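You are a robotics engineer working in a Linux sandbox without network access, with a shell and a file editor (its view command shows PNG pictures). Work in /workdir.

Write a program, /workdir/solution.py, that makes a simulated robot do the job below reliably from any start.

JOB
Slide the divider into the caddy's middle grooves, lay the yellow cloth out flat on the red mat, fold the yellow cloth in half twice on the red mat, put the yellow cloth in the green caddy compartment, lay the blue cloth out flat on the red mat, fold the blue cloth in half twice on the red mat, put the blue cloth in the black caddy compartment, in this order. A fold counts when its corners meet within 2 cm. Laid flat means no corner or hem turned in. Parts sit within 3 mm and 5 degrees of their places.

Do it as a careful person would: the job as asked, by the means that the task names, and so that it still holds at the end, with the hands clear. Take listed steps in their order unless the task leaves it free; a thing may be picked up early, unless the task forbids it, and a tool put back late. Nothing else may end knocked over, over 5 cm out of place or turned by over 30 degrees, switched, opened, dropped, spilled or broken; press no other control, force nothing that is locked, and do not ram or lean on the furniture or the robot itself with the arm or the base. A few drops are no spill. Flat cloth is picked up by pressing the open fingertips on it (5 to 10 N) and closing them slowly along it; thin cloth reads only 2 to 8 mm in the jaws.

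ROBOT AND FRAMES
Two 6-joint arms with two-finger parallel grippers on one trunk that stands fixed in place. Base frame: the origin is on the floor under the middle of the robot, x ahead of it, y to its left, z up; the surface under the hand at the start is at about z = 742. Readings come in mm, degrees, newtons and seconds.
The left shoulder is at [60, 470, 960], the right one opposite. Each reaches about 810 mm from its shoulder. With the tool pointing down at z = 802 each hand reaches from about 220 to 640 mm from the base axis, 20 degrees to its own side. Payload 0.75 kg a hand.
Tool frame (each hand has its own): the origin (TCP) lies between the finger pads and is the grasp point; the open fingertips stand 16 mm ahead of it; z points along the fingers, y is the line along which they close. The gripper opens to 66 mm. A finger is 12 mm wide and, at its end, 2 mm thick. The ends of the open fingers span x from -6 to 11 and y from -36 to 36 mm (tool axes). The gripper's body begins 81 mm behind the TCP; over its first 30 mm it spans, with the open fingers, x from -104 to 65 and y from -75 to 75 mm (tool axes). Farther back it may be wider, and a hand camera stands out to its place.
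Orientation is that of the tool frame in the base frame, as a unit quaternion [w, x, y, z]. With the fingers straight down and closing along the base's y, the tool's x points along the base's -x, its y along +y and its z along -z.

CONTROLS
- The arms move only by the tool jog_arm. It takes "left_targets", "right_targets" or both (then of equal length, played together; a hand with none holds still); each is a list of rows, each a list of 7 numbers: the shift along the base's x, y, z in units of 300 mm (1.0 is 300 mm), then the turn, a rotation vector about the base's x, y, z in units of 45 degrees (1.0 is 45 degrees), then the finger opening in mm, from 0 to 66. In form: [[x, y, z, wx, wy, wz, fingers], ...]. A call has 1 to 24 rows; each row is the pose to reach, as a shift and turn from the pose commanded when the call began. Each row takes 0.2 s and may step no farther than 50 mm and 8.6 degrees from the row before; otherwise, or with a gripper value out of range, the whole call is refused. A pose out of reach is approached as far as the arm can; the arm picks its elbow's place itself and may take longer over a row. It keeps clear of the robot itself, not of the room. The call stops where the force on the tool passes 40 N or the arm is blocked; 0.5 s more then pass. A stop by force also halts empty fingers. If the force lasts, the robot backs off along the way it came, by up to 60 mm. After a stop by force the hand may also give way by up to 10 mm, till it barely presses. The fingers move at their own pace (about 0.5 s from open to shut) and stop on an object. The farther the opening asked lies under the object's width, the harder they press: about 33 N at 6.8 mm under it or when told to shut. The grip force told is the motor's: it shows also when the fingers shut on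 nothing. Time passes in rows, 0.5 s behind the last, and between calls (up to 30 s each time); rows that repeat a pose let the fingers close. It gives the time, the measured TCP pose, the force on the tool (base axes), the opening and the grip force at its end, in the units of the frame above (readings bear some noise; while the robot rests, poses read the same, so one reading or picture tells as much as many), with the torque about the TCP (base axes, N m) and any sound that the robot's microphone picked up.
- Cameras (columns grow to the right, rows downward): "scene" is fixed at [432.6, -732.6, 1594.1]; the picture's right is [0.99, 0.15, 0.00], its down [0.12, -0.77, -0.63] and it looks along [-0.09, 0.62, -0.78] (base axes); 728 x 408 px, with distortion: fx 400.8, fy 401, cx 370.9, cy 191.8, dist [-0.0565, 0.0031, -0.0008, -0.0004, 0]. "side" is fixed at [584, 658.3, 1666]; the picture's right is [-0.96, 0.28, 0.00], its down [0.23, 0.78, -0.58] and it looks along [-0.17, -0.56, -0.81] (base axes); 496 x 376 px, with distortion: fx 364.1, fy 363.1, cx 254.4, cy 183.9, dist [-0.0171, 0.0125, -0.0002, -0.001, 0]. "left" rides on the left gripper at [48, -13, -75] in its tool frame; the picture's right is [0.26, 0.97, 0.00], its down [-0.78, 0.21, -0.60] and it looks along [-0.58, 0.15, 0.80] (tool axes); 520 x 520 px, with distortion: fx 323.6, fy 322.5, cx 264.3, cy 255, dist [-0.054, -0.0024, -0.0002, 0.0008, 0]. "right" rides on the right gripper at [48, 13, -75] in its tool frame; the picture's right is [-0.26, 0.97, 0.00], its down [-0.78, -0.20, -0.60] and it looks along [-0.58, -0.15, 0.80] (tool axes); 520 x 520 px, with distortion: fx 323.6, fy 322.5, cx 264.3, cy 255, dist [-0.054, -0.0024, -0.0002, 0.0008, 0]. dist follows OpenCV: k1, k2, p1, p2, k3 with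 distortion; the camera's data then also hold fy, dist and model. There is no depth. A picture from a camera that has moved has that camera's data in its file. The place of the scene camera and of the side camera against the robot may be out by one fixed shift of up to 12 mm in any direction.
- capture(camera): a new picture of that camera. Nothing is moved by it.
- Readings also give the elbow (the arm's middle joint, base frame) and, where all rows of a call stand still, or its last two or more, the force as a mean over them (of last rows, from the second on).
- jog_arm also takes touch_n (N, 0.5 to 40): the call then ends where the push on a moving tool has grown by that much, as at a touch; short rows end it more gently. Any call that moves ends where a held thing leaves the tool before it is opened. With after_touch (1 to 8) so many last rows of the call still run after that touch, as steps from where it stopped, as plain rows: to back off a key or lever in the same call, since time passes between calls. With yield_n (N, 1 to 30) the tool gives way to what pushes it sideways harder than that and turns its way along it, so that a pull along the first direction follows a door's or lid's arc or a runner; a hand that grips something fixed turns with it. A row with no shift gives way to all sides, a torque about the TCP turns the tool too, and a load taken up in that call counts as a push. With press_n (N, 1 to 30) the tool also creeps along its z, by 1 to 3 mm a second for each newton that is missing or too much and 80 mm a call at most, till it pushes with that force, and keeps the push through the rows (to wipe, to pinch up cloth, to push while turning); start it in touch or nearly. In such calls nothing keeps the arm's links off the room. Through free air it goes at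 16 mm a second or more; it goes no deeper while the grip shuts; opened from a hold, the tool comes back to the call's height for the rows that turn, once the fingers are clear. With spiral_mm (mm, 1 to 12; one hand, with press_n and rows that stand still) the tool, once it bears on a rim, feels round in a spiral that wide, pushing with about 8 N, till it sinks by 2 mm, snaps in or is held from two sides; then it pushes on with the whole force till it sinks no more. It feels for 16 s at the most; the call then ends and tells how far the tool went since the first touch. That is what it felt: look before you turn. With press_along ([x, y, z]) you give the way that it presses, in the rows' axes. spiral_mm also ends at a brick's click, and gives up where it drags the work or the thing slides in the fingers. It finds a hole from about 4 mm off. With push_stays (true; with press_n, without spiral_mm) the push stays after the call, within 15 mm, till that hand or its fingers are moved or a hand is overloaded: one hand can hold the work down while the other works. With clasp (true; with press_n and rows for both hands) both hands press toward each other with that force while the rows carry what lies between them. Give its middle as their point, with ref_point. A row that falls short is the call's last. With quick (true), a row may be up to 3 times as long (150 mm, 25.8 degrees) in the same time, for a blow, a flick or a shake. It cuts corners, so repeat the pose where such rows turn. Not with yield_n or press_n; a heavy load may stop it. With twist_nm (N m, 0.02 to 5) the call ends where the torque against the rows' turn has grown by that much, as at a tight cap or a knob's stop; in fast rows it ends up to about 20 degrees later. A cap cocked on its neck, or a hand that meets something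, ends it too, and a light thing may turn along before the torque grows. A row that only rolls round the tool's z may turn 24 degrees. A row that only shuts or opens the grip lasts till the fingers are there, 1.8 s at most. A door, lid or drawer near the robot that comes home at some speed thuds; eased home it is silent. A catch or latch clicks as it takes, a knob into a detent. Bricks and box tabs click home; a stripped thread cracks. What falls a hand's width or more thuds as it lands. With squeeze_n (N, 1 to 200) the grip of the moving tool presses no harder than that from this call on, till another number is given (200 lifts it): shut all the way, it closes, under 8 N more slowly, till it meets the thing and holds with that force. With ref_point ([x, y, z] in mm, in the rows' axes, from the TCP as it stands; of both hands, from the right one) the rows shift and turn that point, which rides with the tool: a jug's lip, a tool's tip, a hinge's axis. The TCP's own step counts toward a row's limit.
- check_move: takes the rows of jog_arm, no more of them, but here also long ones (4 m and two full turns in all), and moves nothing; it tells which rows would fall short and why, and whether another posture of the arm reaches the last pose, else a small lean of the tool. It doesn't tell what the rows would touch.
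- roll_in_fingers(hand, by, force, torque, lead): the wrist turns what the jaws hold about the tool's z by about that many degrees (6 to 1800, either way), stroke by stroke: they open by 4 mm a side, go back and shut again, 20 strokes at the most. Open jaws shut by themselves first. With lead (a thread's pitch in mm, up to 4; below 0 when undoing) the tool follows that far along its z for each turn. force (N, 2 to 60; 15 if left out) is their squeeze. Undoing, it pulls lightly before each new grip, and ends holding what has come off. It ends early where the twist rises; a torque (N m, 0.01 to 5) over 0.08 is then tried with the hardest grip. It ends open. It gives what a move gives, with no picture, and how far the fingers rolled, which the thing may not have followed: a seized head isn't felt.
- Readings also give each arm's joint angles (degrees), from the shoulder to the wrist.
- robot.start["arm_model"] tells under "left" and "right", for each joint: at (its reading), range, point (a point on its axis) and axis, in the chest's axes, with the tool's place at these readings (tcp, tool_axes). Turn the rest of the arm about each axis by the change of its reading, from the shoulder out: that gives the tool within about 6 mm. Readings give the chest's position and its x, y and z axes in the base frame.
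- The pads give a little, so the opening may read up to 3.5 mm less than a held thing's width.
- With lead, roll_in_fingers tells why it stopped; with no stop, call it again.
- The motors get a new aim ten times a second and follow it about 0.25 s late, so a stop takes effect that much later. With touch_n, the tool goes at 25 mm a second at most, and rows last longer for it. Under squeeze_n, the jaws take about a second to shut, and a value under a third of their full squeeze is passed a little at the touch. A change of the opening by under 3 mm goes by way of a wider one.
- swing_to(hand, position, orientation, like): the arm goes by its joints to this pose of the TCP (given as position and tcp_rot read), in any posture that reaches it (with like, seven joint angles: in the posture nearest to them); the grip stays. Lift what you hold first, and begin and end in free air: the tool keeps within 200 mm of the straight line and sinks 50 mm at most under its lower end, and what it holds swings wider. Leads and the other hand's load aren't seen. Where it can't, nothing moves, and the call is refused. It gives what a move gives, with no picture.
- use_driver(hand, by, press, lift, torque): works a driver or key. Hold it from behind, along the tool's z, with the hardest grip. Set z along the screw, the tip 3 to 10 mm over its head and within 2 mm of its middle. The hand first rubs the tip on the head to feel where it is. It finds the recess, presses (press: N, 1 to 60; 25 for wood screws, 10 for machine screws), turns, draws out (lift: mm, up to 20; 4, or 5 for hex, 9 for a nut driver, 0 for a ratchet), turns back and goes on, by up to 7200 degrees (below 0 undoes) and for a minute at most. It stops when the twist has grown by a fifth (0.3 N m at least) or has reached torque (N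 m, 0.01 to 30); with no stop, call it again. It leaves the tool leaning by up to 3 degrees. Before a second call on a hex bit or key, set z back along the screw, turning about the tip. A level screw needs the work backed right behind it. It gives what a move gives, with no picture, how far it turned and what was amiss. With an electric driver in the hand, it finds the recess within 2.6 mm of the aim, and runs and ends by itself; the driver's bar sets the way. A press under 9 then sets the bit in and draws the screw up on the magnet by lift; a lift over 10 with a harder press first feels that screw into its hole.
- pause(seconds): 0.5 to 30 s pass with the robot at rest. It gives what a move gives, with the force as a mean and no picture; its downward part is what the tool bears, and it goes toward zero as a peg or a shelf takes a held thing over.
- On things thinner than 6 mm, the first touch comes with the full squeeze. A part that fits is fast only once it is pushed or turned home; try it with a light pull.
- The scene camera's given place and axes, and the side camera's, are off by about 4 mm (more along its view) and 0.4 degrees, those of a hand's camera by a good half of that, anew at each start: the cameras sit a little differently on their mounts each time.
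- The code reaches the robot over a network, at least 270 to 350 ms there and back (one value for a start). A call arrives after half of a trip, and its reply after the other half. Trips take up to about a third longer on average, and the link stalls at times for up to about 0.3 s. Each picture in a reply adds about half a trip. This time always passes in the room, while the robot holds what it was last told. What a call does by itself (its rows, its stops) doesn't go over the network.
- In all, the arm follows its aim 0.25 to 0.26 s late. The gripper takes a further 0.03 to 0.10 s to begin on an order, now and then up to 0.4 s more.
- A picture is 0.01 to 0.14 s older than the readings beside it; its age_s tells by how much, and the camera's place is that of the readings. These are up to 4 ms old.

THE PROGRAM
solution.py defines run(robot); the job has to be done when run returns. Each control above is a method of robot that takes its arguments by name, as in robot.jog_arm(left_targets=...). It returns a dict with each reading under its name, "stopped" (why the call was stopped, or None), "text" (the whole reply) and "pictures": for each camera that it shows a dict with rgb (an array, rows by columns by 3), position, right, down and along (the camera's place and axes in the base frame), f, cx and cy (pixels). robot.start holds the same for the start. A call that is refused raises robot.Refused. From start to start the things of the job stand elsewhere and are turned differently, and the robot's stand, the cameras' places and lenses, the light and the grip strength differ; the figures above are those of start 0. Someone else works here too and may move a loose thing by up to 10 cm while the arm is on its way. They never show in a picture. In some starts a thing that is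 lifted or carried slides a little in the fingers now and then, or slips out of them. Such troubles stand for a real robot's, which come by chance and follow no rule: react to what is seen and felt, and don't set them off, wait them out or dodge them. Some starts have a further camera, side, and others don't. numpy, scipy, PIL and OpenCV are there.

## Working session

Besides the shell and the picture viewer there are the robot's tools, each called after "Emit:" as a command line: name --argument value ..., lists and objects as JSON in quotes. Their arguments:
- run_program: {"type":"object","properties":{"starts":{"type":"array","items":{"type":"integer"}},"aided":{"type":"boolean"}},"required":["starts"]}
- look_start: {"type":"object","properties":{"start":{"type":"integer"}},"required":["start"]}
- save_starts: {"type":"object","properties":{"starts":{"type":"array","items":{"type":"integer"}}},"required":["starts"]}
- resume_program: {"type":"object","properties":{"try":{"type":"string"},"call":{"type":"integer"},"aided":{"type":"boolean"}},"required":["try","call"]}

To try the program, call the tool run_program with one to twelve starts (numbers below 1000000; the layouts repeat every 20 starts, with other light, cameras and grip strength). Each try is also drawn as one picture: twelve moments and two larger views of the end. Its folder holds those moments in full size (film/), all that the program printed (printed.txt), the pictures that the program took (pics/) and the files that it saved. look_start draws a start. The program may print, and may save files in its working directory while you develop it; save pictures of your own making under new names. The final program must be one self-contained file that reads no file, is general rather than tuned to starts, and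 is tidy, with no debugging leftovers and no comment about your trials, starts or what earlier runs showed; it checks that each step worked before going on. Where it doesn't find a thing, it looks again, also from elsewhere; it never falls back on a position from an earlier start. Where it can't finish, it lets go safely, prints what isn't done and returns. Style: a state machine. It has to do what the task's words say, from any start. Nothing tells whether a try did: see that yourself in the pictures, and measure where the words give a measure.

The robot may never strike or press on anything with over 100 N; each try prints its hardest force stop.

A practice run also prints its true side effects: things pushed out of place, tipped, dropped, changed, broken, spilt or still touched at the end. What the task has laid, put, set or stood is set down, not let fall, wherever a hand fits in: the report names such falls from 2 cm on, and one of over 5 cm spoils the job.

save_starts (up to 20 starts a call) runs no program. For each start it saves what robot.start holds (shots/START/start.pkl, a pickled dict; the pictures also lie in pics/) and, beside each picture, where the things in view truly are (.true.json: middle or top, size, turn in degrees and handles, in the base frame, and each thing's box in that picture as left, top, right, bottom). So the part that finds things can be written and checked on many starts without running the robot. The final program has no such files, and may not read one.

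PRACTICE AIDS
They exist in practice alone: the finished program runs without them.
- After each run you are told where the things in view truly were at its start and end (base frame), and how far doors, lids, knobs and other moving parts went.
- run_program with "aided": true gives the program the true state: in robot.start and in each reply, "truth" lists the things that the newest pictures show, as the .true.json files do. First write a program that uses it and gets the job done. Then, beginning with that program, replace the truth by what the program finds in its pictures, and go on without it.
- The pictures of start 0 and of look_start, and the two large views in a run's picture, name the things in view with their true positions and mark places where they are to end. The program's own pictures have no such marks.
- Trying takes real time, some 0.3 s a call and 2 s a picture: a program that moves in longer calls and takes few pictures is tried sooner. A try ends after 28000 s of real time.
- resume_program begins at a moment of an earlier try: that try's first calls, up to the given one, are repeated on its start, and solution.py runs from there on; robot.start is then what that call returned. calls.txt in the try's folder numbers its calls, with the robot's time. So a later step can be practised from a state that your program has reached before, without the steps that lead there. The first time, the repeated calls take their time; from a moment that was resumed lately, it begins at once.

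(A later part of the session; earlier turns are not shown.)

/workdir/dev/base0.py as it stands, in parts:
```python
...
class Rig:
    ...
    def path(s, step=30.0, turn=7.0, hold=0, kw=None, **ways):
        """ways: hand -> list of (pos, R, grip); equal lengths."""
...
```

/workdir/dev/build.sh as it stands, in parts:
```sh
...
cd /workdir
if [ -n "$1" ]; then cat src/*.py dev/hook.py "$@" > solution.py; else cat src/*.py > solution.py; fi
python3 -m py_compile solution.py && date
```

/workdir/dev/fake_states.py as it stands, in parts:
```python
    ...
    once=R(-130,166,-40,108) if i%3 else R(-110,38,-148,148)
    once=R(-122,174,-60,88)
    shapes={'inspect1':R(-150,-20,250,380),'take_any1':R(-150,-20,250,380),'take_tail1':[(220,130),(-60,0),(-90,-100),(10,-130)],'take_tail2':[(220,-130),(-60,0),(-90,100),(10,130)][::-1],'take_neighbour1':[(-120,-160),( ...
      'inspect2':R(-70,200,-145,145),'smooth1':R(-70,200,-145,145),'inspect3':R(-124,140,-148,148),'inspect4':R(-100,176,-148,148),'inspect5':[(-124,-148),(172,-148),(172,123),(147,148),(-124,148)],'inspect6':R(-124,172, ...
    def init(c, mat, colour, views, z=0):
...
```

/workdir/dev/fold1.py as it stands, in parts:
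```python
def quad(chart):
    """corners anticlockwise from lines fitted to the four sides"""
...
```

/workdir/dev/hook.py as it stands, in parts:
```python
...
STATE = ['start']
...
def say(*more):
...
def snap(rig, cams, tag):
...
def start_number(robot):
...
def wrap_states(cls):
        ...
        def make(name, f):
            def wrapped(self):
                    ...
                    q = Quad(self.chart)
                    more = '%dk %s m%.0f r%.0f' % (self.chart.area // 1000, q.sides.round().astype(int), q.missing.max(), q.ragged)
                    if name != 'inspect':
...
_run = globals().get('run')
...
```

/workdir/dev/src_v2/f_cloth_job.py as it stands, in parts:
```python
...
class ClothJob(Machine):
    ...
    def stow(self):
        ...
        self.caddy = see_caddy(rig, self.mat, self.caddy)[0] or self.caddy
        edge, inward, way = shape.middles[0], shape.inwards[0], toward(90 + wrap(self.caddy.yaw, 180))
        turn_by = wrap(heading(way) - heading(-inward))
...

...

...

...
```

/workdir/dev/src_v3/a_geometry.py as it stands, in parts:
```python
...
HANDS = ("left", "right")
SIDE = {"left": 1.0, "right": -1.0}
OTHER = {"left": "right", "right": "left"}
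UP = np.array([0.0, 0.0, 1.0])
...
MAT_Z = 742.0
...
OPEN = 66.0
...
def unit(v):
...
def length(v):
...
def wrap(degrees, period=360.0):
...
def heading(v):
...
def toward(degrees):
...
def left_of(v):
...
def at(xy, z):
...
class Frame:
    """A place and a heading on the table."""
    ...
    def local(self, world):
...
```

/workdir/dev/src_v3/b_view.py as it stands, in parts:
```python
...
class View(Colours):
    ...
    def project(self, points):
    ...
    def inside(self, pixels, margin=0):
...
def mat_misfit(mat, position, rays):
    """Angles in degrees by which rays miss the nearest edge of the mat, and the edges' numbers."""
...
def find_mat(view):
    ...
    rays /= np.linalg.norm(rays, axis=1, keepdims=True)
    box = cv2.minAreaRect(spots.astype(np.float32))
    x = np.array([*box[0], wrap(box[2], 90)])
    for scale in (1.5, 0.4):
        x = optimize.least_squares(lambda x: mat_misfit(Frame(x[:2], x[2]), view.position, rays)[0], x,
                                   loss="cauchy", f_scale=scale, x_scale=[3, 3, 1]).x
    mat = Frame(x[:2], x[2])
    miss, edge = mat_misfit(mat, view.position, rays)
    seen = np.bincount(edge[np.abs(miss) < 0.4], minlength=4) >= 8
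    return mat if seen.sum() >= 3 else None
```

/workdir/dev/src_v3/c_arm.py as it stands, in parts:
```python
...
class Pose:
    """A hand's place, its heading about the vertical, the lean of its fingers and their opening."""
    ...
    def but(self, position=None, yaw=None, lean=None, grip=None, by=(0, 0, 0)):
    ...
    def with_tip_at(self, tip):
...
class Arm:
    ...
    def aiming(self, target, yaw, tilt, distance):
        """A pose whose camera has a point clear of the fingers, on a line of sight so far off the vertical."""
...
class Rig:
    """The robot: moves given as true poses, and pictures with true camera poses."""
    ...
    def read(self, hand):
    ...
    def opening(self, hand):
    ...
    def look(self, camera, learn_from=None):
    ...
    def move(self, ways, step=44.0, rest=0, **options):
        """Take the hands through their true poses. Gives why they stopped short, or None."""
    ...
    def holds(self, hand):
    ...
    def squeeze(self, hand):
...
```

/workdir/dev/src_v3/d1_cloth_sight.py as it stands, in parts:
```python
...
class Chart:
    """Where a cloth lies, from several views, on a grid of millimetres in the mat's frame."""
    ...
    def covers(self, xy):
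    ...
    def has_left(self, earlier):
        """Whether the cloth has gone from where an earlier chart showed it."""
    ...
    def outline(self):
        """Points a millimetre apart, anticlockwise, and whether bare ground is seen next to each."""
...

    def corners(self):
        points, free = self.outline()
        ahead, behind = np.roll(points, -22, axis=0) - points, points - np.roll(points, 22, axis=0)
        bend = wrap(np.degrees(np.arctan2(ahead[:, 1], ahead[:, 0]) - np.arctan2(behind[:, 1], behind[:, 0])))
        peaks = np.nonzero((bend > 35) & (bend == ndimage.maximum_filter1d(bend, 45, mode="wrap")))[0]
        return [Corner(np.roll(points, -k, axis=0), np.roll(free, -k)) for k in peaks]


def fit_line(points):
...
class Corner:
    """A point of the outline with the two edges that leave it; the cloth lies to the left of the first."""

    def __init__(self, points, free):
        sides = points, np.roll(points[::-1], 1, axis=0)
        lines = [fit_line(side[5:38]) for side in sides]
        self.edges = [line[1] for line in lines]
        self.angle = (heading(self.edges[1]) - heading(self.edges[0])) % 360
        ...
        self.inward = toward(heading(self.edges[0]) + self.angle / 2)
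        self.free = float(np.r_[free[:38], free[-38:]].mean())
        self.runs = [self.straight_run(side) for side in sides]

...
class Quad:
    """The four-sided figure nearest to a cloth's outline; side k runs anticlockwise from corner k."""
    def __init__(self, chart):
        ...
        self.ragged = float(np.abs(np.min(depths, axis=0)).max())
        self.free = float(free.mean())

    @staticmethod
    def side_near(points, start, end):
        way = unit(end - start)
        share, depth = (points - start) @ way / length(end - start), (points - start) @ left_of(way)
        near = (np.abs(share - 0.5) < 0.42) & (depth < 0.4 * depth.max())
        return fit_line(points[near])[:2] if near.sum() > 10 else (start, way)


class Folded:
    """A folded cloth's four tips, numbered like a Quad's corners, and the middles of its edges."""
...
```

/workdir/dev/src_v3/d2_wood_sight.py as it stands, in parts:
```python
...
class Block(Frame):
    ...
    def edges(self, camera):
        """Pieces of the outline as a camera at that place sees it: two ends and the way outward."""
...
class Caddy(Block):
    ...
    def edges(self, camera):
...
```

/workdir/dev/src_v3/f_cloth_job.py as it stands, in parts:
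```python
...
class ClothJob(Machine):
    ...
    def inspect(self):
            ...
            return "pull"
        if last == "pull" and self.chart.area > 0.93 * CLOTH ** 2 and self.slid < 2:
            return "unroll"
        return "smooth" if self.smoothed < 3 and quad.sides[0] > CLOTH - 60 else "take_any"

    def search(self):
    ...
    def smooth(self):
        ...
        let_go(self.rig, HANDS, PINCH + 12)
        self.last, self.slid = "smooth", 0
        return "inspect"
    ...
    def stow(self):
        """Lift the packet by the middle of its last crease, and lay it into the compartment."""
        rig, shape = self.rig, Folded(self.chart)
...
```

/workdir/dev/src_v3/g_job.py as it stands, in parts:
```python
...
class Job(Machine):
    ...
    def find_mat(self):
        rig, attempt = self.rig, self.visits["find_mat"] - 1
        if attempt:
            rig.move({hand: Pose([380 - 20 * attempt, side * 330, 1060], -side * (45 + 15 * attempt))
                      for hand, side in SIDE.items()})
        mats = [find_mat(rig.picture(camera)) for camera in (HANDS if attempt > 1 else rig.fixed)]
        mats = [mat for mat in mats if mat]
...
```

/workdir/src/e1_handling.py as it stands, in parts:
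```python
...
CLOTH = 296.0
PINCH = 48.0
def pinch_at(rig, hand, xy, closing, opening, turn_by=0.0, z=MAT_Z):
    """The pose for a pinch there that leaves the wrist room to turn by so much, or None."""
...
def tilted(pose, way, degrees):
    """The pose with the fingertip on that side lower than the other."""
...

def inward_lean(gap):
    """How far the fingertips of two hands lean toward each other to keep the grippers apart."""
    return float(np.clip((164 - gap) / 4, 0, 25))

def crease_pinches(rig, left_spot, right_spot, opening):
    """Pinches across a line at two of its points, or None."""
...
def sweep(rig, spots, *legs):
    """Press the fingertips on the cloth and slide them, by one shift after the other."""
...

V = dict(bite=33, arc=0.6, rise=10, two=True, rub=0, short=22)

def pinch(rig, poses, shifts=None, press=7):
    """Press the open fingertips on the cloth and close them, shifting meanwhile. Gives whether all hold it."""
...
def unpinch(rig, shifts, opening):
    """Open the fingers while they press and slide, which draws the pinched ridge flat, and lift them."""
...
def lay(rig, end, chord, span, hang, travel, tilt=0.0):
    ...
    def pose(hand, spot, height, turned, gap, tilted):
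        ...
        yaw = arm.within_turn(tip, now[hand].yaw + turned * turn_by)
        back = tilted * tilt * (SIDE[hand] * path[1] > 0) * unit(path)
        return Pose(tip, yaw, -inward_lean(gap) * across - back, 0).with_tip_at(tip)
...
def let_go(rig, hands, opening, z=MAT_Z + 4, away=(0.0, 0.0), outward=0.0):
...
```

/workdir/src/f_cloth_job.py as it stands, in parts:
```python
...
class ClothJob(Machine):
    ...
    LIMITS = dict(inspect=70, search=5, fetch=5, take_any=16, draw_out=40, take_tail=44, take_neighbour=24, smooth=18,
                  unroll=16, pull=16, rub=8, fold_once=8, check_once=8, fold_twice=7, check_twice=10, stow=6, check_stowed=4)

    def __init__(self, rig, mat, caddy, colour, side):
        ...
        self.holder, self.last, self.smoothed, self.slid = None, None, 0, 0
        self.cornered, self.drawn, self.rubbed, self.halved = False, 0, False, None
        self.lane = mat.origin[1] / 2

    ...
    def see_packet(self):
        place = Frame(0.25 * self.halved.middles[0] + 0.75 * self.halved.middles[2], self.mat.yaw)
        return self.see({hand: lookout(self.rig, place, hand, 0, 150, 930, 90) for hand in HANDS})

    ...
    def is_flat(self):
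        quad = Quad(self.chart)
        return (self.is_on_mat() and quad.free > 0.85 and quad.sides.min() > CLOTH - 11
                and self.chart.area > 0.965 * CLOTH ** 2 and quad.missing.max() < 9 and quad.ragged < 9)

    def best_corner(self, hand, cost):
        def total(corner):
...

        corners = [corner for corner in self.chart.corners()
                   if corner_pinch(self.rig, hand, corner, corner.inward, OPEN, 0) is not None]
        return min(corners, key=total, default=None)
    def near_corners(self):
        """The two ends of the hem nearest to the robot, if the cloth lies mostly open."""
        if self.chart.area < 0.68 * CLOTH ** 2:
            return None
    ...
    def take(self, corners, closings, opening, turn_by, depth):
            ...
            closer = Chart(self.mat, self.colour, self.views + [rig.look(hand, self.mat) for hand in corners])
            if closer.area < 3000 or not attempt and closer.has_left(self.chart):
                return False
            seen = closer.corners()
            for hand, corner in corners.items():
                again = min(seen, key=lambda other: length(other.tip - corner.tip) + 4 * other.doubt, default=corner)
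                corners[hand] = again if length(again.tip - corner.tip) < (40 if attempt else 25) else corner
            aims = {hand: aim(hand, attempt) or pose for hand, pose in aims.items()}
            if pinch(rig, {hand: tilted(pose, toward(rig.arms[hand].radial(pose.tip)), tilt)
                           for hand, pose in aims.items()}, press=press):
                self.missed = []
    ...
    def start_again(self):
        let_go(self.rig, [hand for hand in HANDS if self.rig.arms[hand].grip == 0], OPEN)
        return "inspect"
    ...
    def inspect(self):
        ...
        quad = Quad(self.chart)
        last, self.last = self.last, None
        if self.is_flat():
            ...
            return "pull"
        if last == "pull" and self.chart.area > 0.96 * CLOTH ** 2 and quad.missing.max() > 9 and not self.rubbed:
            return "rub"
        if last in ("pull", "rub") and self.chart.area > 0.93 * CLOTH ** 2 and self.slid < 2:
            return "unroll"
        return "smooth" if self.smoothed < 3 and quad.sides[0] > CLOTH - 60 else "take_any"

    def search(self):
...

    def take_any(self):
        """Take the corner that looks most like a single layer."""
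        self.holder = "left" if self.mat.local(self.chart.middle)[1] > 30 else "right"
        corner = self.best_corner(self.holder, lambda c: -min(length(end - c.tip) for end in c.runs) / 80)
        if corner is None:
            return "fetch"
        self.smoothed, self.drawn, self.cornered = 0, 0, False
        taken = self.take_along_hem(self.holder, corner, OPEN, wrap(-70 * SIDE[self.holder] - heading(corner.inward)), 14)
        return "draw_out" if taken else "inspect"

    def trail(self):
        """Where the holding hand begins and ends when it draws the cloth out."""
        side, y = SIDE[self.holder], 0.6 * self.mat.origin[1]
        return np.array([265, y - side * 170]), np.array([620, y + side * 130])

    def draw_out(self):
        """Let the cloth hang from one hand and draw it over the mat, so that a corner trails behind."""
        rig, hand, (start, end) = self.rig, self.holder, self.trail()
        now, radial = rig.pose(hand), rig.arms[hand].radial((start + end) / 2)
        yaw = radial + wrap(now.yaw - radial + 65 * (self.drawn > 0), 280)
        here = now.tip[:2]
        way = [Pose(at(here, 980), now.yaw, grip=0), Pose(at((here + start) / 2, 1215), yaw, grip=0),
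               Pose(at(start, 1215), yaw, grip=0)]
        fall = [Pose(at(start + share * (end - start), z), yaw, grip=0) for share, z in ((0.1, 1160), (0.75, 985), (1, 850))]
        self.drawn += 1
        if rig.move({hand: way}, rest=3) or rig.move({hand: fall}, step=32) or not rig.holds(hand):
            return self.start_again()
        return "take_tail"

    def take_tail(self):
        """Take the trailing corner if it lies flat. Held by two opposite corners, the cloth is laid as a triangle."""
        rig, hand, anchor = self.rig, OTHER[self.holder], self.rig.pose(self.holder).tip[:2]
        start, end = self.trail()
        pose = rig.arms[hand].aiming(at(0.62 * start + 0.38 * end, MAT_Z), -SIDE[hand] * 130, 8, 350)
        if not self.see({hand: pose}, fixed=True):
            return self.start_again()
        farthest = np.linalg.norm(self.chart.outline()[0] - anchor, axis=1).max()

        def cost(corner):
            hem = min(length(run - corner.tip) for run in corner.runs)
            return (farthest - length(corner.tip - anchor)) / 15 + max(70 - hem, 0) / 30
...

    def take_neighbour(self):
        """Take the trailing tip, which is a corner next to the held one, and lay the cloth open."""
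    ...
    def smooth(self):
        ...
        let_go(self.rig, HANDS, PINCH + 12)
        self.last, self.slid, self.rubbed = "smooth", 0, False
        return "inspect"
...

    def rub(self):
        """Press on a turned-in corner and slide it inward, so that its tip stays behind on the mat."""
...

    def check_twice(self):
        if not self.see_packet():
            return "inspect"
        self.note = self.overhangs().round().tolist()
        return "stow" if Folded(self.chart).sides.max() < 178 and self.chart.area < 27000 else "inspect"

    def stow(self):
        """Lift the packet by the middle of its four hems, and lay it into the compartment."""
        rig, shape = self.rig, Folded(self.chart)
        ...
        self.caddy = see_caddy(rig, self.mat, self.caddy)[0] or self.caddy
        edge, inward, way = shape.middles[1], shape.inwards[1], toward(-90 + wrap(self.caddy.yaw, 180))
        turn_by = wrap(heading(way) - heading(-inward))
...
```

View /workdir/pics/o.png

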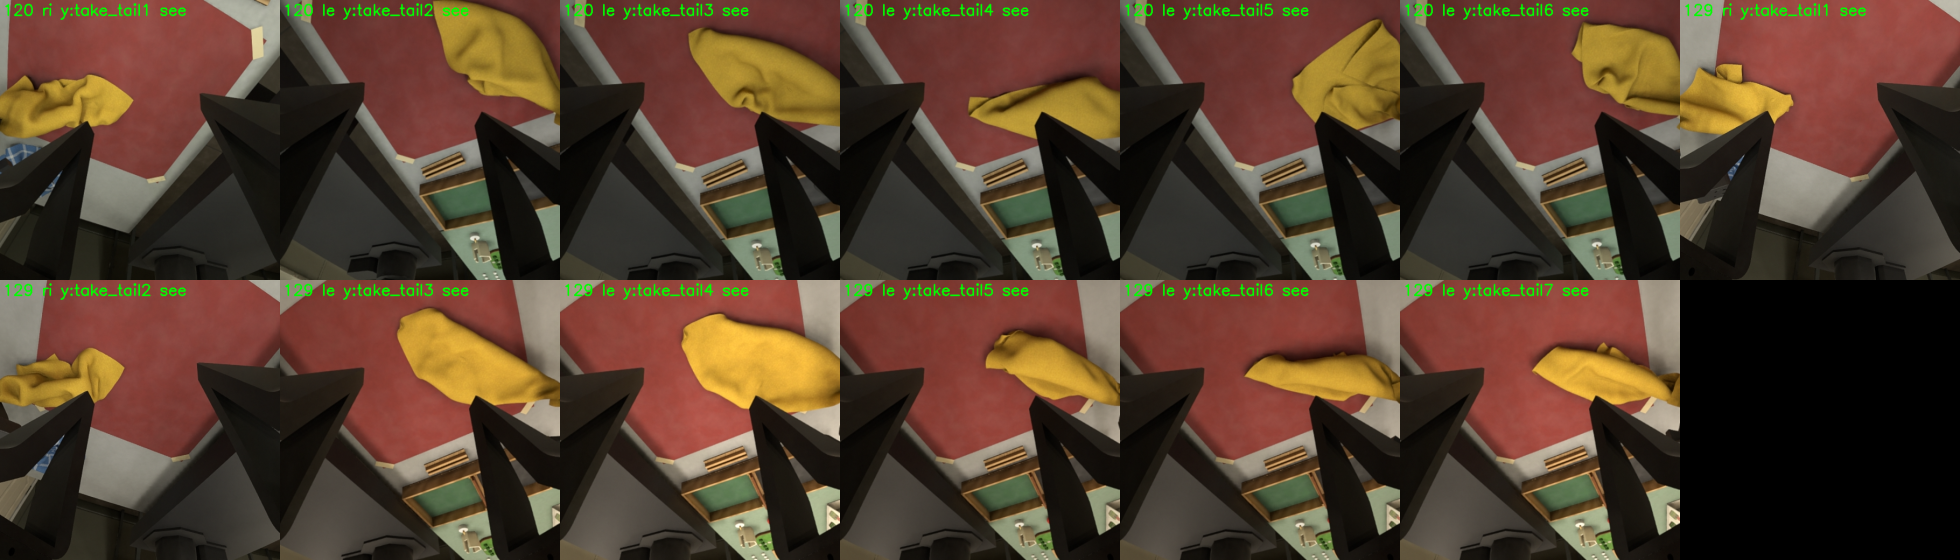

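```bash
cd /workdir; cp -r src dev/src_v4; python3 - <<'EOF'
import re
def sub(path, old, new, count=1):
    s=open(path).read(); assert old in s, (path, old[:60]); open(path,'w').write(s.replace(old,new,count))
# --- mat
sub('src/b_view.py','''    box = cv2.minAreaRect(spots.astype(np.float32))
    x = np.array([*box[0], wrap(box[2], 90)])
    for scale in (1.5, 0.4):
        x = optimize.least_squares(lambda x: mat_misfit(Frame(x[:2], x[2]), view.position, rays)[0], x,
                                   loss="cauchy", f_scale=scale, x_scale=[3, 3, 1]).x
    mat = Frame(x[:2], x[2])
    miss, edge = mat_misfit(mat, view.position, rays)
    seen = np.bincount(edge[np.abs(miss) < 0.4], minlength=4) >= 8
    return mat if seen.sum() >= 3 else None
''','''    middle, _, angle = cv2.minAreaRect(spots.astype(np.float32))

    def fitted(x):
        for scale in (1.5, 0.4):
            x = optimize.least_squares(lambda x: mat_misfit(Frame(x[:2], x[2]), view.position, rays)[0], x,
                                       loss="cauchy", f_scale=scale, x_scale=[3, 3, 1]).x
        return Frame(x[:2], x[2])

    def support(mat):
        miss, edge = mat_misfit(mat, view.position, rays)
        return np.bincount(edge[np.abs(miss) < 0.4], minlength=4)

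    mat = max((fitted([*middle, wrap(angle + off, 90)]) for off in (-20, 0, 20)), key=lambda mat: support(mat).sum())
    return mat if support(mat).min() >= 8 and support(mat).sum() > 0.7 * len(rays) else None
''')
# --- corners
sub('src/d1_cloth_sight.py','''    def corners(self):
        points, free = self.outline()
        ahead, behind = np.roll(points, -22, axis=0) - points, points - np.roll(points, 22, axis=0)
''','''    def corners(self, reach=38):
        """The outline's corners, judged by so many millimetres of it on either side."""
        points, free = self.outline()
        arm = round(0.57 * reach)
        ahead, behind = np.roll(points, -arm, axis=0) - points, points - np.roll(points, arm, axis=0)
''')
sub('src/d1_cloth_sight.py','''maximum_filter1d(bend, 45, mode="wrap")))[0]
        return [Corner(np.roll(points, -k, axis=0), np.roll(free, -k)) for k in peaks]''','''maximum_filter1d(bend, 2 * arm + 1, mode="wrap")))[0]
        return [Corner(np.roll(points, -k, axis=0), np.roll(free, -k), reach) for k in peaks]''')
sub('src/d1_cloth_sight.py','''    def __init__(self, points, free):
        sides = points, np.roll(points[::-1], 1, axis=0)
        lines = [fit_line(side[5:38]) for side in sides]
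''','''    def __init__(self, points, free, reach):
        self.reach = reach
        sides = points, np.roll(points[::-1], 1, axis=0)
        lines = [fit_line(side[3 + reach // 16:reach]) for side in sides]
''')
sub('src/d1_cloth_sight.py','np.r_[free[:38], free[-38:]]','np.r_[free[:reach], free[-reach:]]')
sub('src/d1_cloth_sight.py','''        self.free = float(free.mean())

    @staticmethod
    def side_near''','''        self.free = float(free.mean())
        steps = np.stack(np.meshgrid(*[np.arange(2, 30)] * 2), axis=-1).reshape(-1, 2)
        self.lacks = np.array([(~chart.covers(corner + steps @ [unit(self.edges[k]), -unit(self.edges[k - 1])])).sum()
                               for k, corner in enumerate(self.corners)])

    @staticmethod
    def side_near''')
sub('src/d1_cloth_sight.py','(depth < 0.4 * depth.max())','(depth < min(0.4 * depth.max(), 0.4 * length(end - start)))')
# --- handling
sub('src/e1_handling.py','''def inward_lean(gap):
    """How far the fingertips of two hands lean toward each other to keep the grippers apart."""
    return float(np.clip((164 - gap) / 4, 0, 25))''','''def inward_lean(gap):
    """How far the fingertips of two hands lean toward each other to keep the grippers apart."""
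    return float(np.clip((V['apart'] - gap) / 4, 0, 25))''')
sub('src/e1_handling.py',"V = dict(bite=33, arc=0.6, rise=10, two=True, rub=0, short=22)","V = dict(apart=176, strip=10, inset=4, scoop=False, comb=True)")
sub('src/e1_handling.py',"(SIDE[hand] * path[1] > 0) * unit(path)","(path @ toward(arm.radial(tip)) < 0) * unit(path)")
p='src/f_cloth_job.py'
sub(p,"unroll=16, pull=16, rub=8, fold_once","comb=20, unroll=16, pull=16, fold_once")
sub(p,'''        self.cornered, self.drawn, self.rubbed, self.halved = False, 0, False, None
''','''        self.cornered, self.drawn, self.combed, self.halved = False, 0, False, None
        self.lies = {}
''')
sub(p,'''        place = Frame(0.25 * self.halved.middles[0] + 0.75 * self.halved.middles[2], self.mat.yaw)
''','''        place = Frame([395, self.lane], self.mat.yaw)
''')
sub(p,'''    def best_corner(self, hand, cost):''','''    def best_corner(self, hand, cost, reach=38):''')
sub(p,'''for corner in self.chart.corners()
                   if corner_pinch''','''for corner in self.chart.corners(reach)
                   if corner_pinch''')
sub(p,"self.chart.area < 0.68 * CLOTH ** 2","self.chart.area < 0.56 * CLOTH ** 2")
sub(p,'''            if closer.area < 3000 or not attempt and closer.has_left(self.chart):
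                return False
            seen = closer.corners()
            for hand, corner in corners.items():
                again = min(seen, key=lambda other: length(other.tip - corner.tip) + 4 * other.doubt, default=corner)
                corners[hand] = again if length(again.tip - corner.tip) < (40 if attempt else 25) else corner
''','''            if closer.area < 3000:
                break
            for hand, corner in corners.items():
                again = min(closer.corners(corner.reach), default=corner,
                            key=lambda other: length(other.tip - corner.tip) + 4 * other.doubt)
                corners[hand] = again if length(again.tip - corner.tip) < (40 if attempt else 25) else corner
            if any(np.linalg.norm(closer.outline()[0] - corner.tip, axis=1).min() > 15 for corner in corners.values()):
                break
            self.lies.update({hand: heading(corner.inward) - aims[hand].yaw for hand, corner in corners.items()})
''')
sub(p,'''            self.lies.update({hand: heading(corner.inward) - aims[hand].yaw for hand, corner in corners.items()})
            aims = {hand: aim(hand, attempt) or pose for hand, pose in aims.items()}
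''','''            aims = {hand: aim(hand, attempt) or pose for hand, pose in aims.items()}
            self.lies.update({hand: heading(corner.inward) - aims[hand].yaw for hand, corner in corners.items()})
''')
sub(p,"if self.rig.arms[hand].grip == 0], OPEN)","if self.rig.arms[hand].grip == 0], OPEN, MAT_Z + 18)")
sub(p,'''        if last == "pull" and self.chart.area > 0.96 * CLOTH ** 2 and quad.missing.max() > 9 and not self.rubbed:
            return "rub"
        if last in ("pull", "rub") and self.chart.area > 0.93 * CLOTH ** 2 and self.slid < 2:
            return "unroll"
        return "smooth" if self.smoothed < 3 and quad.sides[0] > CLOTH - 60 else "take_any"
''','''        if last == "pull" and self.chart.area > 0.93 * CLOTH ** 2 and self.slid < 2:
            return "unroll"
        return "smooth" if self.smoothed < 3 else "take_any"
''')
sub(p,'''        quad = Quad(self.chart)
        last, self.last''','''        last, self.last''')
s=open(p).read()
a=s.index('    def take_any(self):'); b=s.index('    def take_neighbour(self):')
s=s[:a]+'''    def take_any(self):
        """Take the corner that looks most like a true one, lying flat."""
        self.holder = "left" if self.mat.local(self.chart.middle)[1] > 30 else "right"

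        def cost(corner):
            return length(corner.tip - self.mat.origin) / 200 - min(max(length(end - corner.tip) for end in corner.runs), 100) / 100

        corner = self.best_corner(self.holder, cost, 17)
        if corner is None:
            return "fetch"
        self.smoothed, self.drawn, self.cornered = 0, 0, False
        self.note = (self.mat.local(corner.tip).round().tolist(), round(corner.doubt, 1))
        turn_by = wrap(heading(np.subtract(*self.trail())) - heading(corner.inward))
        return "draw_out" if self.take_along_hem(self.holder, corner, PINCH, turn_by, 12) else "inspect"

    def trail(self):
        """Where the holding hand begins and ends when it draws the cloth out."""
        side, y = SIDE[self.holder], 0.6 * self.mat.origin[1]
        return np.array([265, y - side * 170]), np.array([620, y + side * 130])

    def draw_out(self):
        """Let the cloth hang from one hand and draw it over the mat, so that a corner trails behind."""
        rig, hand, (start, end) = self.rig, self.holder, self.trail()
        now, radial = rig.pose(hand), rig.arms[hand].radial((start + end) / 2)
        yaw = heading(start - end) - self.lies[hand] + (0, 30, -30)[self.drawn % 3]
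        yaw = radial + np.clip(wrap(yaw - radial), -140, 140)
        hang = 400 if self.cornered or self.drawn % 2 == 0 else 300
        here = now.tip[:2]
        way = [Pose(at(here, 980), now.yaw, grip=0), Pose(at((here + start) / 2, 1215), yaw, grip=0),
               Pose(at(start, 1215), yaw, grip=0)]
        fall = [Pose(at(start + share * (end - start), MAT_Z + height), yaw, grip=0)
                for share, height in ((0.1, hang + 18), (0.75, 0.6 * hang), (1, 108))]
        self.drawn, self.combed = self.drawn + 1, False
        if rig.move({hand: way}, rest=3) or rig.move({hand: fall}, step=32) or not rig.holds(hand):
            return self.start_again()
        return "take_tail"

    def tail(self):
        """The point of the cloth that lies farthest from the holding hand, and the way to it."""
        points, anchor = self.chart.outline()[0], self.rig.pose(self.holder).tip[:2]
        end = points[np.linalg.norm(points - anchor, axis=1).argmax()]
        return end, end - anchor

    def take_tail(self):
        """Take the trailing corner if it lies flat. Held by two opposite corners, the cloth is laid as a triangle."""
        rig, hand, anchor = self.rig, OTHER[self.holder], self.rig.pose(self.holder).tip[:2]
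        spot = np.array([0.62, 0.38]) @ self.trail()

        def cost(corner):
            hem = min(length(run - corner.tip) for run in corner.runs)
            return (length(self.tail()[1]) - length(corner.tip - anchor)) / 15 + max(70 - hem, 0) / 30

        for distance in (350, 300):
            if not self.see({hand: rig.arms[hand].aiming(at(spot, MAT_Z), -SIDE[hand] * 130, 8, distance)}, fixed=True):
                return self.start_again()
            spot = self.tail()[0]
            if self.views[0].inside(self.views[0].project(at(spot, MAT_Z)), 45).all():
                break
        corner, farthest = self.best_corner(hand, cost), length(self.tail()[1])
        self.note = corner and (round(corner.doubt, 1), round(cost(corner), 1), round(farthest))
        if corner is None or corner.doubt + cost(corner) > 1.6 + 0.25 * self.drawn or len(self.missed) > 1:
            if V['comb'] and not self.combed and not self.missed:
                return "comb"
            self.missed = []
            return "draw_out" if self.drawn < 6 else self.start_again()
        nearer = min(corner.edges, key=lambda edge: edge[0])
        if not self.take({hand: corner}, {hand: nearer}, PINCH, -SIDE[hand] * 100, 14):
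            return "take_tail"
        opposite = self.cornered or farthest > 295
        if opposite and not lay(rig, np.array([282, self.mat.origin[1] + 20]), 90, self.held_gap() + 10, 205, 320):
            return self.start_again()
        let_go(rig, [self.holder], OPEN, MAT_Z + (4 if opposite else 20))
        self.holder, self.cornered, self.drawn = hand, True, 0
        return "take_neighbour" if opposite else "draw_out"

    def comb(self):
        """Stroke the tail outward, which turns a corner that lies folded on top of it back out."""
        hand, (end, way) = OTHER[self.holder], self.tail()
        self.combed = True
        sweep(self.rig, {hand: end - 55 * unit(way)}, {hand: min(105, (end[0] - 275) / max(-unit(way)[0], 0.1) + 55) * unit(way)})
        return "take_tail" if self.rig.holds(self.holder) else self.start_again()

'''+s[b:]
a=s.index('    def rub(self):'); b=s.index('    def check_twice(self):')
s=s[:a]+'''    def pinch_line(self, aim):
        """Pinch the ends of a line with both hands, aiming again from just above. Gives whether both hold."""
        rig, poses = self.rig, aim(self.chart)
        if poses is None or rig.move({hand: [pose.but(by=at((0, SIDE[hand] * max(0, 130 - SIDE[hand] * pose.tip[1])), 150)),
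                                             pose.but(by=100 * UP)] for hand, pose in poses.items()}):
            return False
        views = [rig.look(hand, self.mat) for hand in HANDS]
        if Chart(self.mat, self.colour, views).has_left(self.chart):
            return False
        poses = aim(Chart(self.mat, self.colour, self.views + views)) or poses
        for tilt, press in PINCH_TRIES:
            empty = {hand: pose if pose.grip != PINCH else tilted(pose, toward(rig.arms[hand].radial(pose.tip)), tilt)
                     for hand, pose in poses.items() if not rig.holds(hand)}
            shifts = {hand: unit(pose.lean) * (pose.grip / 2 + 2) * (pose.grip != PINCH) for hand, pose in empty.items()}
            if pinch(rig, empty, shifts, press):
                return True
            unpinch(rig, {hand: -0.9 * shifts[hand] for hand in empty if not rig.holds(hand)}, PINCH)
        return False

    def fold_once(self):
        """Lift the cloth by the ends of its middle line, and lay the hanging halves down together."""
        rig = self.rig

        def aim(chart):
            near, _, far, _ = Quad(chart).middles
            inward = unit(far - near)
            off = -V['strip'] / 2 * left_of(inward)
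            return crease_pinches(rig, near + off + 12 * inward, far + off - 12 * inward, PINCH)

        if not (self.pinch_line(aim) and lay(rig, np.array([430, 80]), 0, self.held_gap() + 18, 124, 185, 20)):
            return self.start_again()
        let_go(rig, HANDS, 22, MAT_Z + 11, (0, 14))
        return "check_once"

    def check_once(self):
        if not self.see_mat():
            return "inspect"
        self.halved = Folded(self.chart)
        return "fold_twice" if self.halved.sides[::2].max() < 168 and self.halved.sides[1::2].min() > 275 else "inspect"

    def fold_twice(self):
        """Lift the halved cloth by its crease and by the hem of its lower layer, and lay it down as before."""
        rig = self.rig

        def aim(chart):
            _, hem, _, crease = Folded(chart).middles
            inward = unit(crease - hem)
            poses = crease_pinches(rig, crease - 6 * inward, hem + (26 if V['scoop'] else V['inset']) * inward, PINCH)
            if poses and V['scoop']:
                tip = at(hem + 6 * inward, MAT_Z + 3)
                poses["right"] = Pose(tip, heading(inward) - 90, 9 * inward, 38).with_tip_at(tip)
            return poses

        if not (self.pinch_line(aim) and lay(rig, np.array([320, self.lane]), 90, self.held_gap() + 8, 124, 175, 15)):
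            return self.start_again()
        let_go(rig, HANDS, 36 if V['scoop'] else 22, MAT_Z + 12, (-14, 0))
        return "check_twice"

'''+s[b:]
s=s.replace('''        self.note = self.overhangs().round().tolist()
''','')
s=s.replace('''"""Lift the packet by the middle of its four hems, and lay it into the compartment."""''','''"""Lift the packet by the middle of its last crease, and lay it into the compartment."""''')
s=s.replace("shape.middles[1], shape.inwards[1], toward","shape.middles[0], shape.inwards[0], toward")
s=s.replace('''self.last, self.slid, self.rubbed = "smooth", 0, False''','''self.last, self.slid = "smooth", 0''')
open(p,'w').write(s)
sub('src/g_job.py','''        if attempt:
            rig.move({hand: Pose([380 - 20 * attempt, side * 330, 1060], -side * (45 + 15 * attempt))
                      for hand, side in SIDE.items()})
''','''        rig.move({hand: Pose([300 + 25 * attempt, side * 330, 1060], -side * (45 + 15 * attempt))
                  for hand, side in SIDE.items()})
''')
EOF
git -C /workdir status 2>/dev/null | head -3; cat dev/t1.py; cat dev/fake.py | head -60; sed -n '/def fold_once/,/let_go/p' dev/src_v4/f_cloth_job.py
```

```text
import sys; sys.path.insert(0,'/workdir/dev')
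from lib import *
import re
for k in range(120,132):
    run='/workdir/runs/021_start%d'%k
    out=[]
    for c,p,r in caps(run)[:2]:
        if c in ('scene','side'):
            m=find_mat(View(p)); out.append((c, m and (m.origin.round(1).tolist(), round(float(m.yaw),2))))
    print(k,out)
"""A kinematic stand-in that only checks the calls' form."""
import pickle, sys, os, numpy as np
from scipy.spatial.transform import Rotation as Rt
class Refused(Exception): pass
class Fake:
    Refused = Refused
    def __init__(s, i):
        import json, glob
        s.start = pickle.load(open(f'/workdir/shots/{i}/start.pkl', 'rb'))
        s.start['truth'] = json.load(open(f'/workdir/shots/{i}/pics/000_scene.true.json'))['things']
        s.r = {k: v for k, v in s.start.items() if k not in ('pictures', 'arm_model')}
    def capture(s, camera): return dict(pictures={camera: dict(s.start['pictures'][camera])}, stopped=None)
    def jog_arm(s, **kw):
        r = dict(s.r); ns = set()
        for h in ('left', 'right'):
            if h + '_targets' not in kw: continue
            T = np.array(kw[h + '_targets']); ns.add(len(T)); assert 1 <= len(T) <= 24
            P = np.vstack([np.zeros(3), T[:, :3] * 300]); R = Rt.from_rotvec(np.vstack([np.zeros(3), T[:, 3:6] * 45]), degrees=True)
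            assert np.linalg.norm(np.diff(P, axis=0), axis=1).max() <= 50, 'step'
            assert np.degrees((R[1:] * R[:-1].inv()).magnitude()).max() <= 8.6, np.degrees((R[1:] * R[:-1].inv()).magnitude())
            r[h + '_position'] = list(np.array(r[h + '_position']) + P[-1]); w, x, y, z = r[h + '_tcp_rot']
            x, y, z, w = (R[-1] * Rt.from_quat([x, y, z, w])).as_quat(); r[h + '_tcp_rot'] = [w, x, y, z]; r[h + '_opening'] = max(T[-1, 6], 1.3)
        assert len(ns) == 1
        r['clock'] += 0.85 + 0.2 * ns.pop(); s.r = r; r['text'] = ''
        for h in ('left', 'right'): r[h + '_gripper_force'] = 30
        return r
if __name__ == '__main__':
    for i in map(int, sys.argv[1:]):
        d = f'/tmp/fake_start{i}'; os.makedirs(d, exist_ok=True); os.chdir(d)
        if os.path.exists('trace.txt'): os.remove('trace.txt')
        g = {'__name__': 'solution'}; exec(compile(open('/workdir/solution.py').read(), '/workdir/solution.py', 'exec'), g)
        if os.environ.get('SQUARE'):
            def init(c, mat, colour, views, z=0):
                c.mat = mat; c.mask = np.zeros(c.HIGH - c.LOW, bool); x0, x1, y0, y1 = eval(os.environ['SQUARE']); c.mask[x0 - c.LOW[0]:x1 - c.LOW[0], y0 - c.LOW[1]:y1 - c.LOW[1]] = 1; c.bare = ~c.mask; c.area = c.mask.sum()
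            g['Chart'].__init__ = init
        g['run'](Fake(i))
        print(i, open('trace.txt').read().splitlines()[-1][:150])
    def fold_once(self):
        """Lift the cloth by the ends of its middle line, and lay the hanging halves down together."""
        right, left = Quad(self.chart).middles[1::2]
        inward = 12 * unit(left - right)
        poses = crease_pinches(self.rig, left - inward, right + inward, PINCH)
        if not (poses and self.pinch_both(poses) and lay(self.rig, np.array([430, 80]), 0, self.held_gap() + 18, 124, 185, 20)):
            return self.start_again()
        let_go(self.rig, HANDS, 22, MAT_Z + 11, (0, 14))
```

```bash
cd /workdir; python3 - <<'EOF'
def sub(path, old, new, count=1):
    s=open(path).read(); assert old in s, (path, old[:60]); open(path,'w').write(s.replace(old,new,count))
sub('src/f_cloth_job.py','''            near, _, far, _ = Quad(chart).middles
            inward = unit(far - near)
            off = -V['strip'] / 2 * left_of(inward)
            return crease_pinches(rig, near + off + 12 * inward, far + off - 12 * inward, PINCH)
''','''            _, right, _, left = Quad(chart).middles
            inward = unit(left - right)
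            off = -V['strip'] / 2 * left_of(inward)
            return crease_pinches(rig, left + off - 12 * inward, right + off + 12 * inward, PINCH)
''')
sub('dev/hook.py',"q.missing.max(), q.ragged)","q.missing.max(), q.ragged) + (' l%d@%d' % (q.lacks.max(), q.lacks.argmax()) if self.chart.area > 83000 else '')")
EOF
cat > dev/e17.py <<'EOF'
_check = ClothJob.check_twice
def check_twice(self):
    out = _check(self); rig = self.rig
    if self.chart.area > 3000:
        tips = Folded(self.chart).tips
        rig.move({h: rig.arms[h].aiming(at(c - [25, 0], 748), -SIDE[h] * 80, 48, 215) for h, c in zip(HANDS, tips[:1:-1])}); snap(rig, HANDS, 'closeup')
    return out
ClothJob.check_twice = check_twice
_stowed = ClothJob.check_stowed
def check_stowed(self):
    out = _stowed(self); rig = self.rig
    rig.move({'right': rig.arms['right'].aiming(at(self.compartment + [30, -30], 750), 30, 15, 240)}); snap(rig, ['right'], 'closeup')
    if self.chart.area > 3000 and K % 2:
        pose = pinch_at(rig, 'right', self.chart.middle, toward(90), PINCH, z=Caddy.FLOOR + 4)
        if pose and not rig.move({'right': pose.but(by=100 * UP)}):
            pinch(rig, {'right': pose}, press=[14, 24][K // 2 % 2]); rig.move({'right': rig.pose('right').but(by=50 * UP)}); snap(rig, ['right', 'scene'], 'hard')
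            say('== hard', rig.opening('right')); let_go(rig, ['right'], PINCH, Caddy.FLOOR + 14)
    return 'done' if out == 'fetch' else out
ClothJob.check_stowed = check_stowed
_once = ClothJob.fold_once
COUNT = [0]
def fold_once(self):
    k = K + 5 * COUNT[0]; COUNT[0] += 1
    V.update(scoop=k % 3 == 2, strip=[10, 15, 6][k % 3], inset=[3, 6][k // 3 % 2]); self.note = (V['scoop'], V['strip'], V['inset'])
    return _once(self)
ClothJob.fold_once = fold_once
_flat = ClothJob.is_flat
def is_flat(self):
    return _flat(self) or self.last_was == 'pull' and self.chart.area > 86000 and Quad(self.chart).sides.min() > 288
ClothJob.is_flat = is_flat
_inspect = ClothJob.inspect
def inspect(self):
    self.last_was = self.last
    return _inspect(self)
ClothJob.inspect = inspect
_pinch = pinch
def pinch(rig, poses, shifts=None, press=7):
    out = _pinch(rig, poses, shifts, press)
    say('PINCH', STATE[0], out, [(h, rig.opening(h), rig.squeeze(h)) for h in poses])
    if re.search('twice|stow', STATE[0]): snap(rig, list(poses), 'shut')
    return out
_move = Rig.move
def wrapped(rig, ways, step=44.0, rest=0, **k):
    out = _move(rig, ways, step, rest, **k)
    if rest and re.search('twice|stow', STATE[0]): snap(rig, list(rig.fixed), 'hang')
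    return out
Rig.move = wrapped
def experiment(robot):
    global CLOCK, K; CLOCK = 680; K = start_number(robot) % 12
    if K >= 6: Job.STEPS = {k: Job.STEPS[k] for k in ('set_divider', 'stow_blue', 'stow_yellow')}
    _run(robot)
EOF
python3 - <<'EOF'
s=open('/workdir/dev/fake_states.py').read()
s=s.replace("once=R(-122,174,-60,88)","once=R(-122,174,-58,96)").replace("'check_twice1':R(30,182,-60,88),'stow1':R(30,182,-60,88)","'check_twice1':R(-84,68,-75,78),'stow1':R(-84,68,-75,78)")
s=s.replace("'take_tail1':[(220,130),(-60,0),(-90,-100),(10,-130)]","'take_tail1':[(220,130),(-60,0),(-80,-80),(-70,-105),(10,-130)],'take_tail2':[(220,130),(-40,0),(-50,-100),(50,-110)]").replace("'take_tail2':[(220,-130)","'take_tail3':[(220,-130)").replace("[(-120,-160),(90,40),(-120,240)]","[(-120,-160),(90,40),(-120,240)]")
open('/workdir/dev/fake_states.py','w').write(s)
EOF
dev/build.sh dev/e17.py; cd dev; python3 t1.py; python3 fake_states.py 0 2 7 2>&1 | cut -c1-170
```

```text
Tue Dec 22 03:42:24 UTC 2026
120 [('scene', ([451.8, 78.7], -0.17)), ('side', ([454.6, 59.9], 0.09))]
121 [('scene', None), ('side', ([393.1, -3.7], 0.14))]
122 [('scene', ([409.3, -5.1], 0.1)), ('side', ([403.1, 0.2], -0.05))]
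123 [('scene', None), ('side', None)]
124 [('scene', ([434.7, 50.0], -0.27)), ('side', ([434.4, 50.4], 0.0))]
125 [('scene', None), ('side', None)]
126 [('scene', ([411.5, 20.1], 0.05)), ('side', None)]
127 [('scene', None), ('side', None)]
128 [('scene', None), ('side', None)]
129 [('scene', None), ('side', ([391.4, -2.2], -0.08))]
130 [('scene', ([401.1, -3.9], -0.13)), ('side', None)]
131 [('scene', ([435.2, 58.1], 0.31)), ('side', ([444.5, 48.6], 0.2))]
== d:find_mat1 -> set_divider t=14 real=1  
== d:set_divider1 -> stow_yellow t=14 real=1  
== y:inspect1 -> take_any t=19 real=2 17k [131 131 131 131] m1 r1 
== y:take_any1 -> draw_out t=28 real=2  ([-73.0, 212.0], 0.3)
== y:draw_out1 -> take_tail t=46 real=2  
== y:take_tail1 -> comb t=50 real=2  (2.6, 1.1, 386)
== y:comb1 -> take_tail t=60 real=2  
== y:take_tail2 -> take_neighbour t=84 real=3  (0.3, -0.1, 367)
== y:take_neighbour1 -> inspect t=110 real=3  
== y:inspect2 -> smooth t=112 real=3 78k [291 271 291 271] m1 r1 
== y:smooth1 -> inspect t=130 real=4  
== y:inspect3 -> unroll t=133 real=4 78k [297 265 297 265] m1 r1 
== y:unroll1 -> inspect t=143 real=4  
== y:inspect4 -> pull t=145 real=4 82k [297 277 297 277] m1 r1 
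== y:pull1 -> inspect t=154 real=5  
== y:inspect5 -> fold_once t=157 real=5 87k [297 297 297 297] m18 r13 l231@3 
== y:fold_once1 -> check_once t=176 real=5  (False, 10, 3)
== y:check_once1 -> fold_twice t=181 real=5 46.0k [154 295 153 295] b[1 1 1 1] 
== y:fold_twice1 -> check_twice t=204 real=6  
== y:check_twice1 -> stow t=211 real=6 23.6k [153 151 152 151] b[1 1 1 1] 
== y:stow1 -> check_stowed t=243 real=8  
== y:check_stowed1 -> fetch t=248 real=8 34.6k [190 179 189 179] b[1 1 1 1] 
== y:check_stowed1 -> stow_blue t=250 real=8  
== b:inspect1 -> take_any t=256 real=8 17k [131 131 131 131] m1 r1 
== b:take_any1 -> draw_out t=266 real=8  ([-73.0, 212.0], 0.3)
== b:draw_out1 -> take_tail t=284 real=9  
== b:take_tail1 -> comb t=287 real=9  (2.6, 1.1, 386)
== b:comb1 -> take_tail t=298 real=9  
== b:take_tail2 -> take_neighbour t=322 real=10  (0.3, -0.1, 367)
== b:take_neighbour1 -> inspect t=348 real=10  
== b:inspect2 -> smooth t=350 real=10 78k [291 271 291 271] m1 r1 
== b:smooth1 -> inspect t=368 real=11  
== b:inspect3 -> unroll t=370 real=11 78k [297 265 297 265] m1 r1 
== b:unroll1 -> inspect t=380 real=11  
== b:inspect4 -> pull t=383 real=11 82k [297 277 297 277] m1 r1 
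== b:pull1 -> inspect t=392 real=11  
== b:inspect5 -> fold_once t=395 real=12 87k [297 297 297 297] m18 r13 l231@3 
== b:fold_once1 -> check_once t=414 real=12  (True, 6, 6)
== b:check_once1 -> fold_twice t=419 real=12 46.0k [154 295 153 295] b[1 1 1 1] 
== b:fold_twice1 -> check_twice t=441 real=13  
== b:check_twice1 -> stow t=448 real=13 23.6k [153 151 152 151] b[1 1 1 1] 
== b:stow1 -> check_stowed t=480 real=15  
== b:check_stowed1 -> fetch t=485 real=15 34.6k [190 179 189 179] b[1 1 1 1] 
== b:check_stowed1 -> done t=488 real=15  
== d:find_mat1 -> set_divider t=14 real=1  
== d:set_divider1 -> stow_yellow t=14 real=1  
== y:inspect1 -> take_any t=18 real=2 17k [131 131 131 131] m1 r1 
== y:take_any1 -> draw_out t=28 real=2  ([-7.0, 251.0], 0.3)
== y:draw_out1 -> take_tail t=47 real=2  
== y:take_tail1 -> comb t=51 real=2  (2.6, 1.1, 371)
== y:comb1 -> take_tail t=61 real=2  
== y:take_tail2 -> take_neighbour t=85 real=3  (0.3, -0.1, 352)
== y:take_neighbour1 -> inspect t=111 real=3  
== y:inspect2 -> smooth t=113 real=4 78k [291 271 291 271] m1 r1 
== y:smooth1 -> inspect t=131 real=4  
== y:inspect3 -> unroll t=133 real=4 78k [297 265 297 265] m1 r1 
== y:unroll1 -> inspect t=143 real=5  
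== y:inspect4 -> pull t=146 real=5 82k [297 277 297 277] m1 r1 
== y:pull1 -> inspect t=155 real=5  
== y:inspect5 -> fold_once t=157 real=5 87k [297 297 297 297] m18 r13 l231@3 
== y:fold_once1 -> check_once t=178 real=6  (True, 6, 3)
== y:check_once1 -> fold_twice t=183 real=6 46.0k [154 295 153 295] b[1 1 1 1] 
== y:fold_twice1 -> check_twice t=206 real=6  
== y:check_twice1 -> stow t=213 real=7 23.6k [153 151 152 151] b[1 1 1 1] 
== y:stow1 -> check_stowed t=257 real=8  
== y:check_stowed1 -> fetch t=268 real=8 34.6k [190 179 189 179] b[1 1 1 1] 
== y:check_stowed1 -> stow_blue t=270 real=8  
== b:inspect1 -> take_any t=276 real=8 17k [131 131 131 131] m1 r1 
== b:take_any1 -> draw_out t=286 real=8  ([-7.0, 251.0], 0.3)
== b:draw_out1 -> take_tail t=305 real=9  
== b:take_tail1 -> comb t=308 real=9  (2.6, 1.1, 371)
== b:comb1 -> take_tail t=319 real=9  
== b:take_tail2 -> take_neighbour t=342 real=9  (0.3, -0.1, 352)
== b:take_neighbour1 -> inspect t=368 real=10  
== b:inspect2 -> smooth t=370 real=10 78k [291 271 291 271] m1 r1 
== b:smooth1 -> inspect t=389 real=10  
== b:inspect3 -> unroll t=391 real=11 78k [297 265 297 265] m1 r1 
== b:unroll1 -> inspect t=400 real=11  
== b:inspect4 -> pull t=403 real=11 82k [297 277 297 277] m1 r1 
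== b:pull1 -> inspect t=412 real=11  
== b:inspect5 -> fold_once t=415 real=11 87k [297 297 297 297] m18 r13 l231@3 
== b:fold_once1 -> check_once t=435 real=12  (False, 15, 3)
== b:check_once1 -> fold_twice t=439 real=12 46.0k [154 295 153 295] b[1 1 1 1] 
== b:fold_twice1 -> check_twice t=462 real=12  
== b:check_twice1 -> stow t=469 real=12 23.6k [153 151 152 151] b[1 1 1 1] 
== b:stow1 -> check_stowed t=513 real=13  
== b:check_stowed1 -> fetch t=524 real=14 34.6k [190 179 189 179] b[1 1 1 1] 
== b:check_stowed1 -> done t=527 real=14  
== d:find_mat1 -> set_divider t=14 real=1  
== d:set_divider1 -> stow_blue t=14 real=1  
== b:inspect1 -> take_any t=19 real=2 17k [131 131 131 131] m1 r1 
== b:take_any1 -> draw_out t=28 real=2  ([-12.0, 246.0], 0.3)
== b:draw_out1 -> take_tail t=47 real=2  
== b:take_tail1 -> comb t=52 real=2  (2.6, 1.1, 375)
== b:comb1 -> take_tail t=63 real=2  
== b:take_tail2 -> take_neighbour t=86 real=3  (0.3, -0.1, 356)
== b:take_neighbour1 -> inspect t=112 real=3  
== b:inspect2 -> smooth t=114 real=3 78k [291 271 291 271] m1 r1 
== b:smooth1 -> inspect t=132 real=4  
== b:inspect3 -> unroll t=135 real=4 78k [297 265 297 265] m1 r1 
== b:unroll1 -> inspect t=144 real=4  
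== b:inspect4 -> pull t=147 real=4 82k [297 277 297 277] m1 r1 
== b:pull1 -> inspect t=156 real=4  
== b:inspect5 -> fold_once t=159 real=5 87k [297 297 297 297] m18 r13 l231@3 
== b:fold_once1 -> check_once t=179 real=5  (False, 15, 3)
== b:check_once1 -> fold_twice t=183 real=5 46.0k [154 295 153 295] b[1 1 1 1] 
== b:fold_twice1 -> check_twice t=206 real=6  
== b:check_twice1 -> stow t=213 real=6 23.6k [153 151 152 151] b[1 1 1 1] 
== b:stow1 -> check_stowed t=257 real=7  
== b:check_stowed1 -> fetch t=268 real=8 34.6k [190 179 189 179] b[1 1 1 1] 
== hard 1.3
== b:check_stowed1 -> stow_yellow t=282 real=8  
== y:inspect1 -> take_any t=289 real=8 17k [131 131 131 131] m1 r1 
== y:take_any1 -> draw_out t=298 real=8  ([-12.0, 246.0], 0.3)
== y:draw_out1 -> take_tail t=317 real=9  
== y:take_tail1 -> comb t=321 real=9  (2.6, 1.1, 375)
== y:comb1 -> take_tail t=331 real=9  
== y:take_tail2 -> take_neighbour t=355 real=9  (0.3, -0.1, 356)
== y:take_neighbour1 -> inspect t=381 real=10  
== y:inspect2 -> smooth t=383 real=10 78k [291 271 291 271] m1 r1 
== y:smooth1 -> inspect t=401 real=10  
== y:inspect3 -> unroll t=403 real=11 78k [297 265 297 265] m1 r1 
== y:unroll1 -> inspect t=413 real=11  
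== y:inspect4 -> pull t=416 real=11 82k [297 277 297 277] m1 r1 
== y:pull1 -> inspect t=424 real=11  
== y:inspect5 -> fold_once t=427 real=11 87k [297 297 297 297] m18 r13 l231@3 
== y:fold_once1 -> check_once t=448 real=12  (False, 10, 3)
== y:check_once1 -> fold_twice t=453 real=12 46.0k [154 295 153 295] b[1 1 1 1] 
== y:fold_twice1 -> check_twice t=475 real=12  
== y:check_twice1 -> stow t=482 real=12 23.6k [153 151 152 151] b[1 1 1 1] 
== y:stow1 -> check_stowed t=526 real=14  
== y:check_stowed1 -> fetch t=537 real=14 34.6k [190 179 189 179] b[1 1 1 1] 
== hard 1.3
== y:check_stowed1 -> done t=551 real=15  
The job is done.

The job is done.

The job is done.
```

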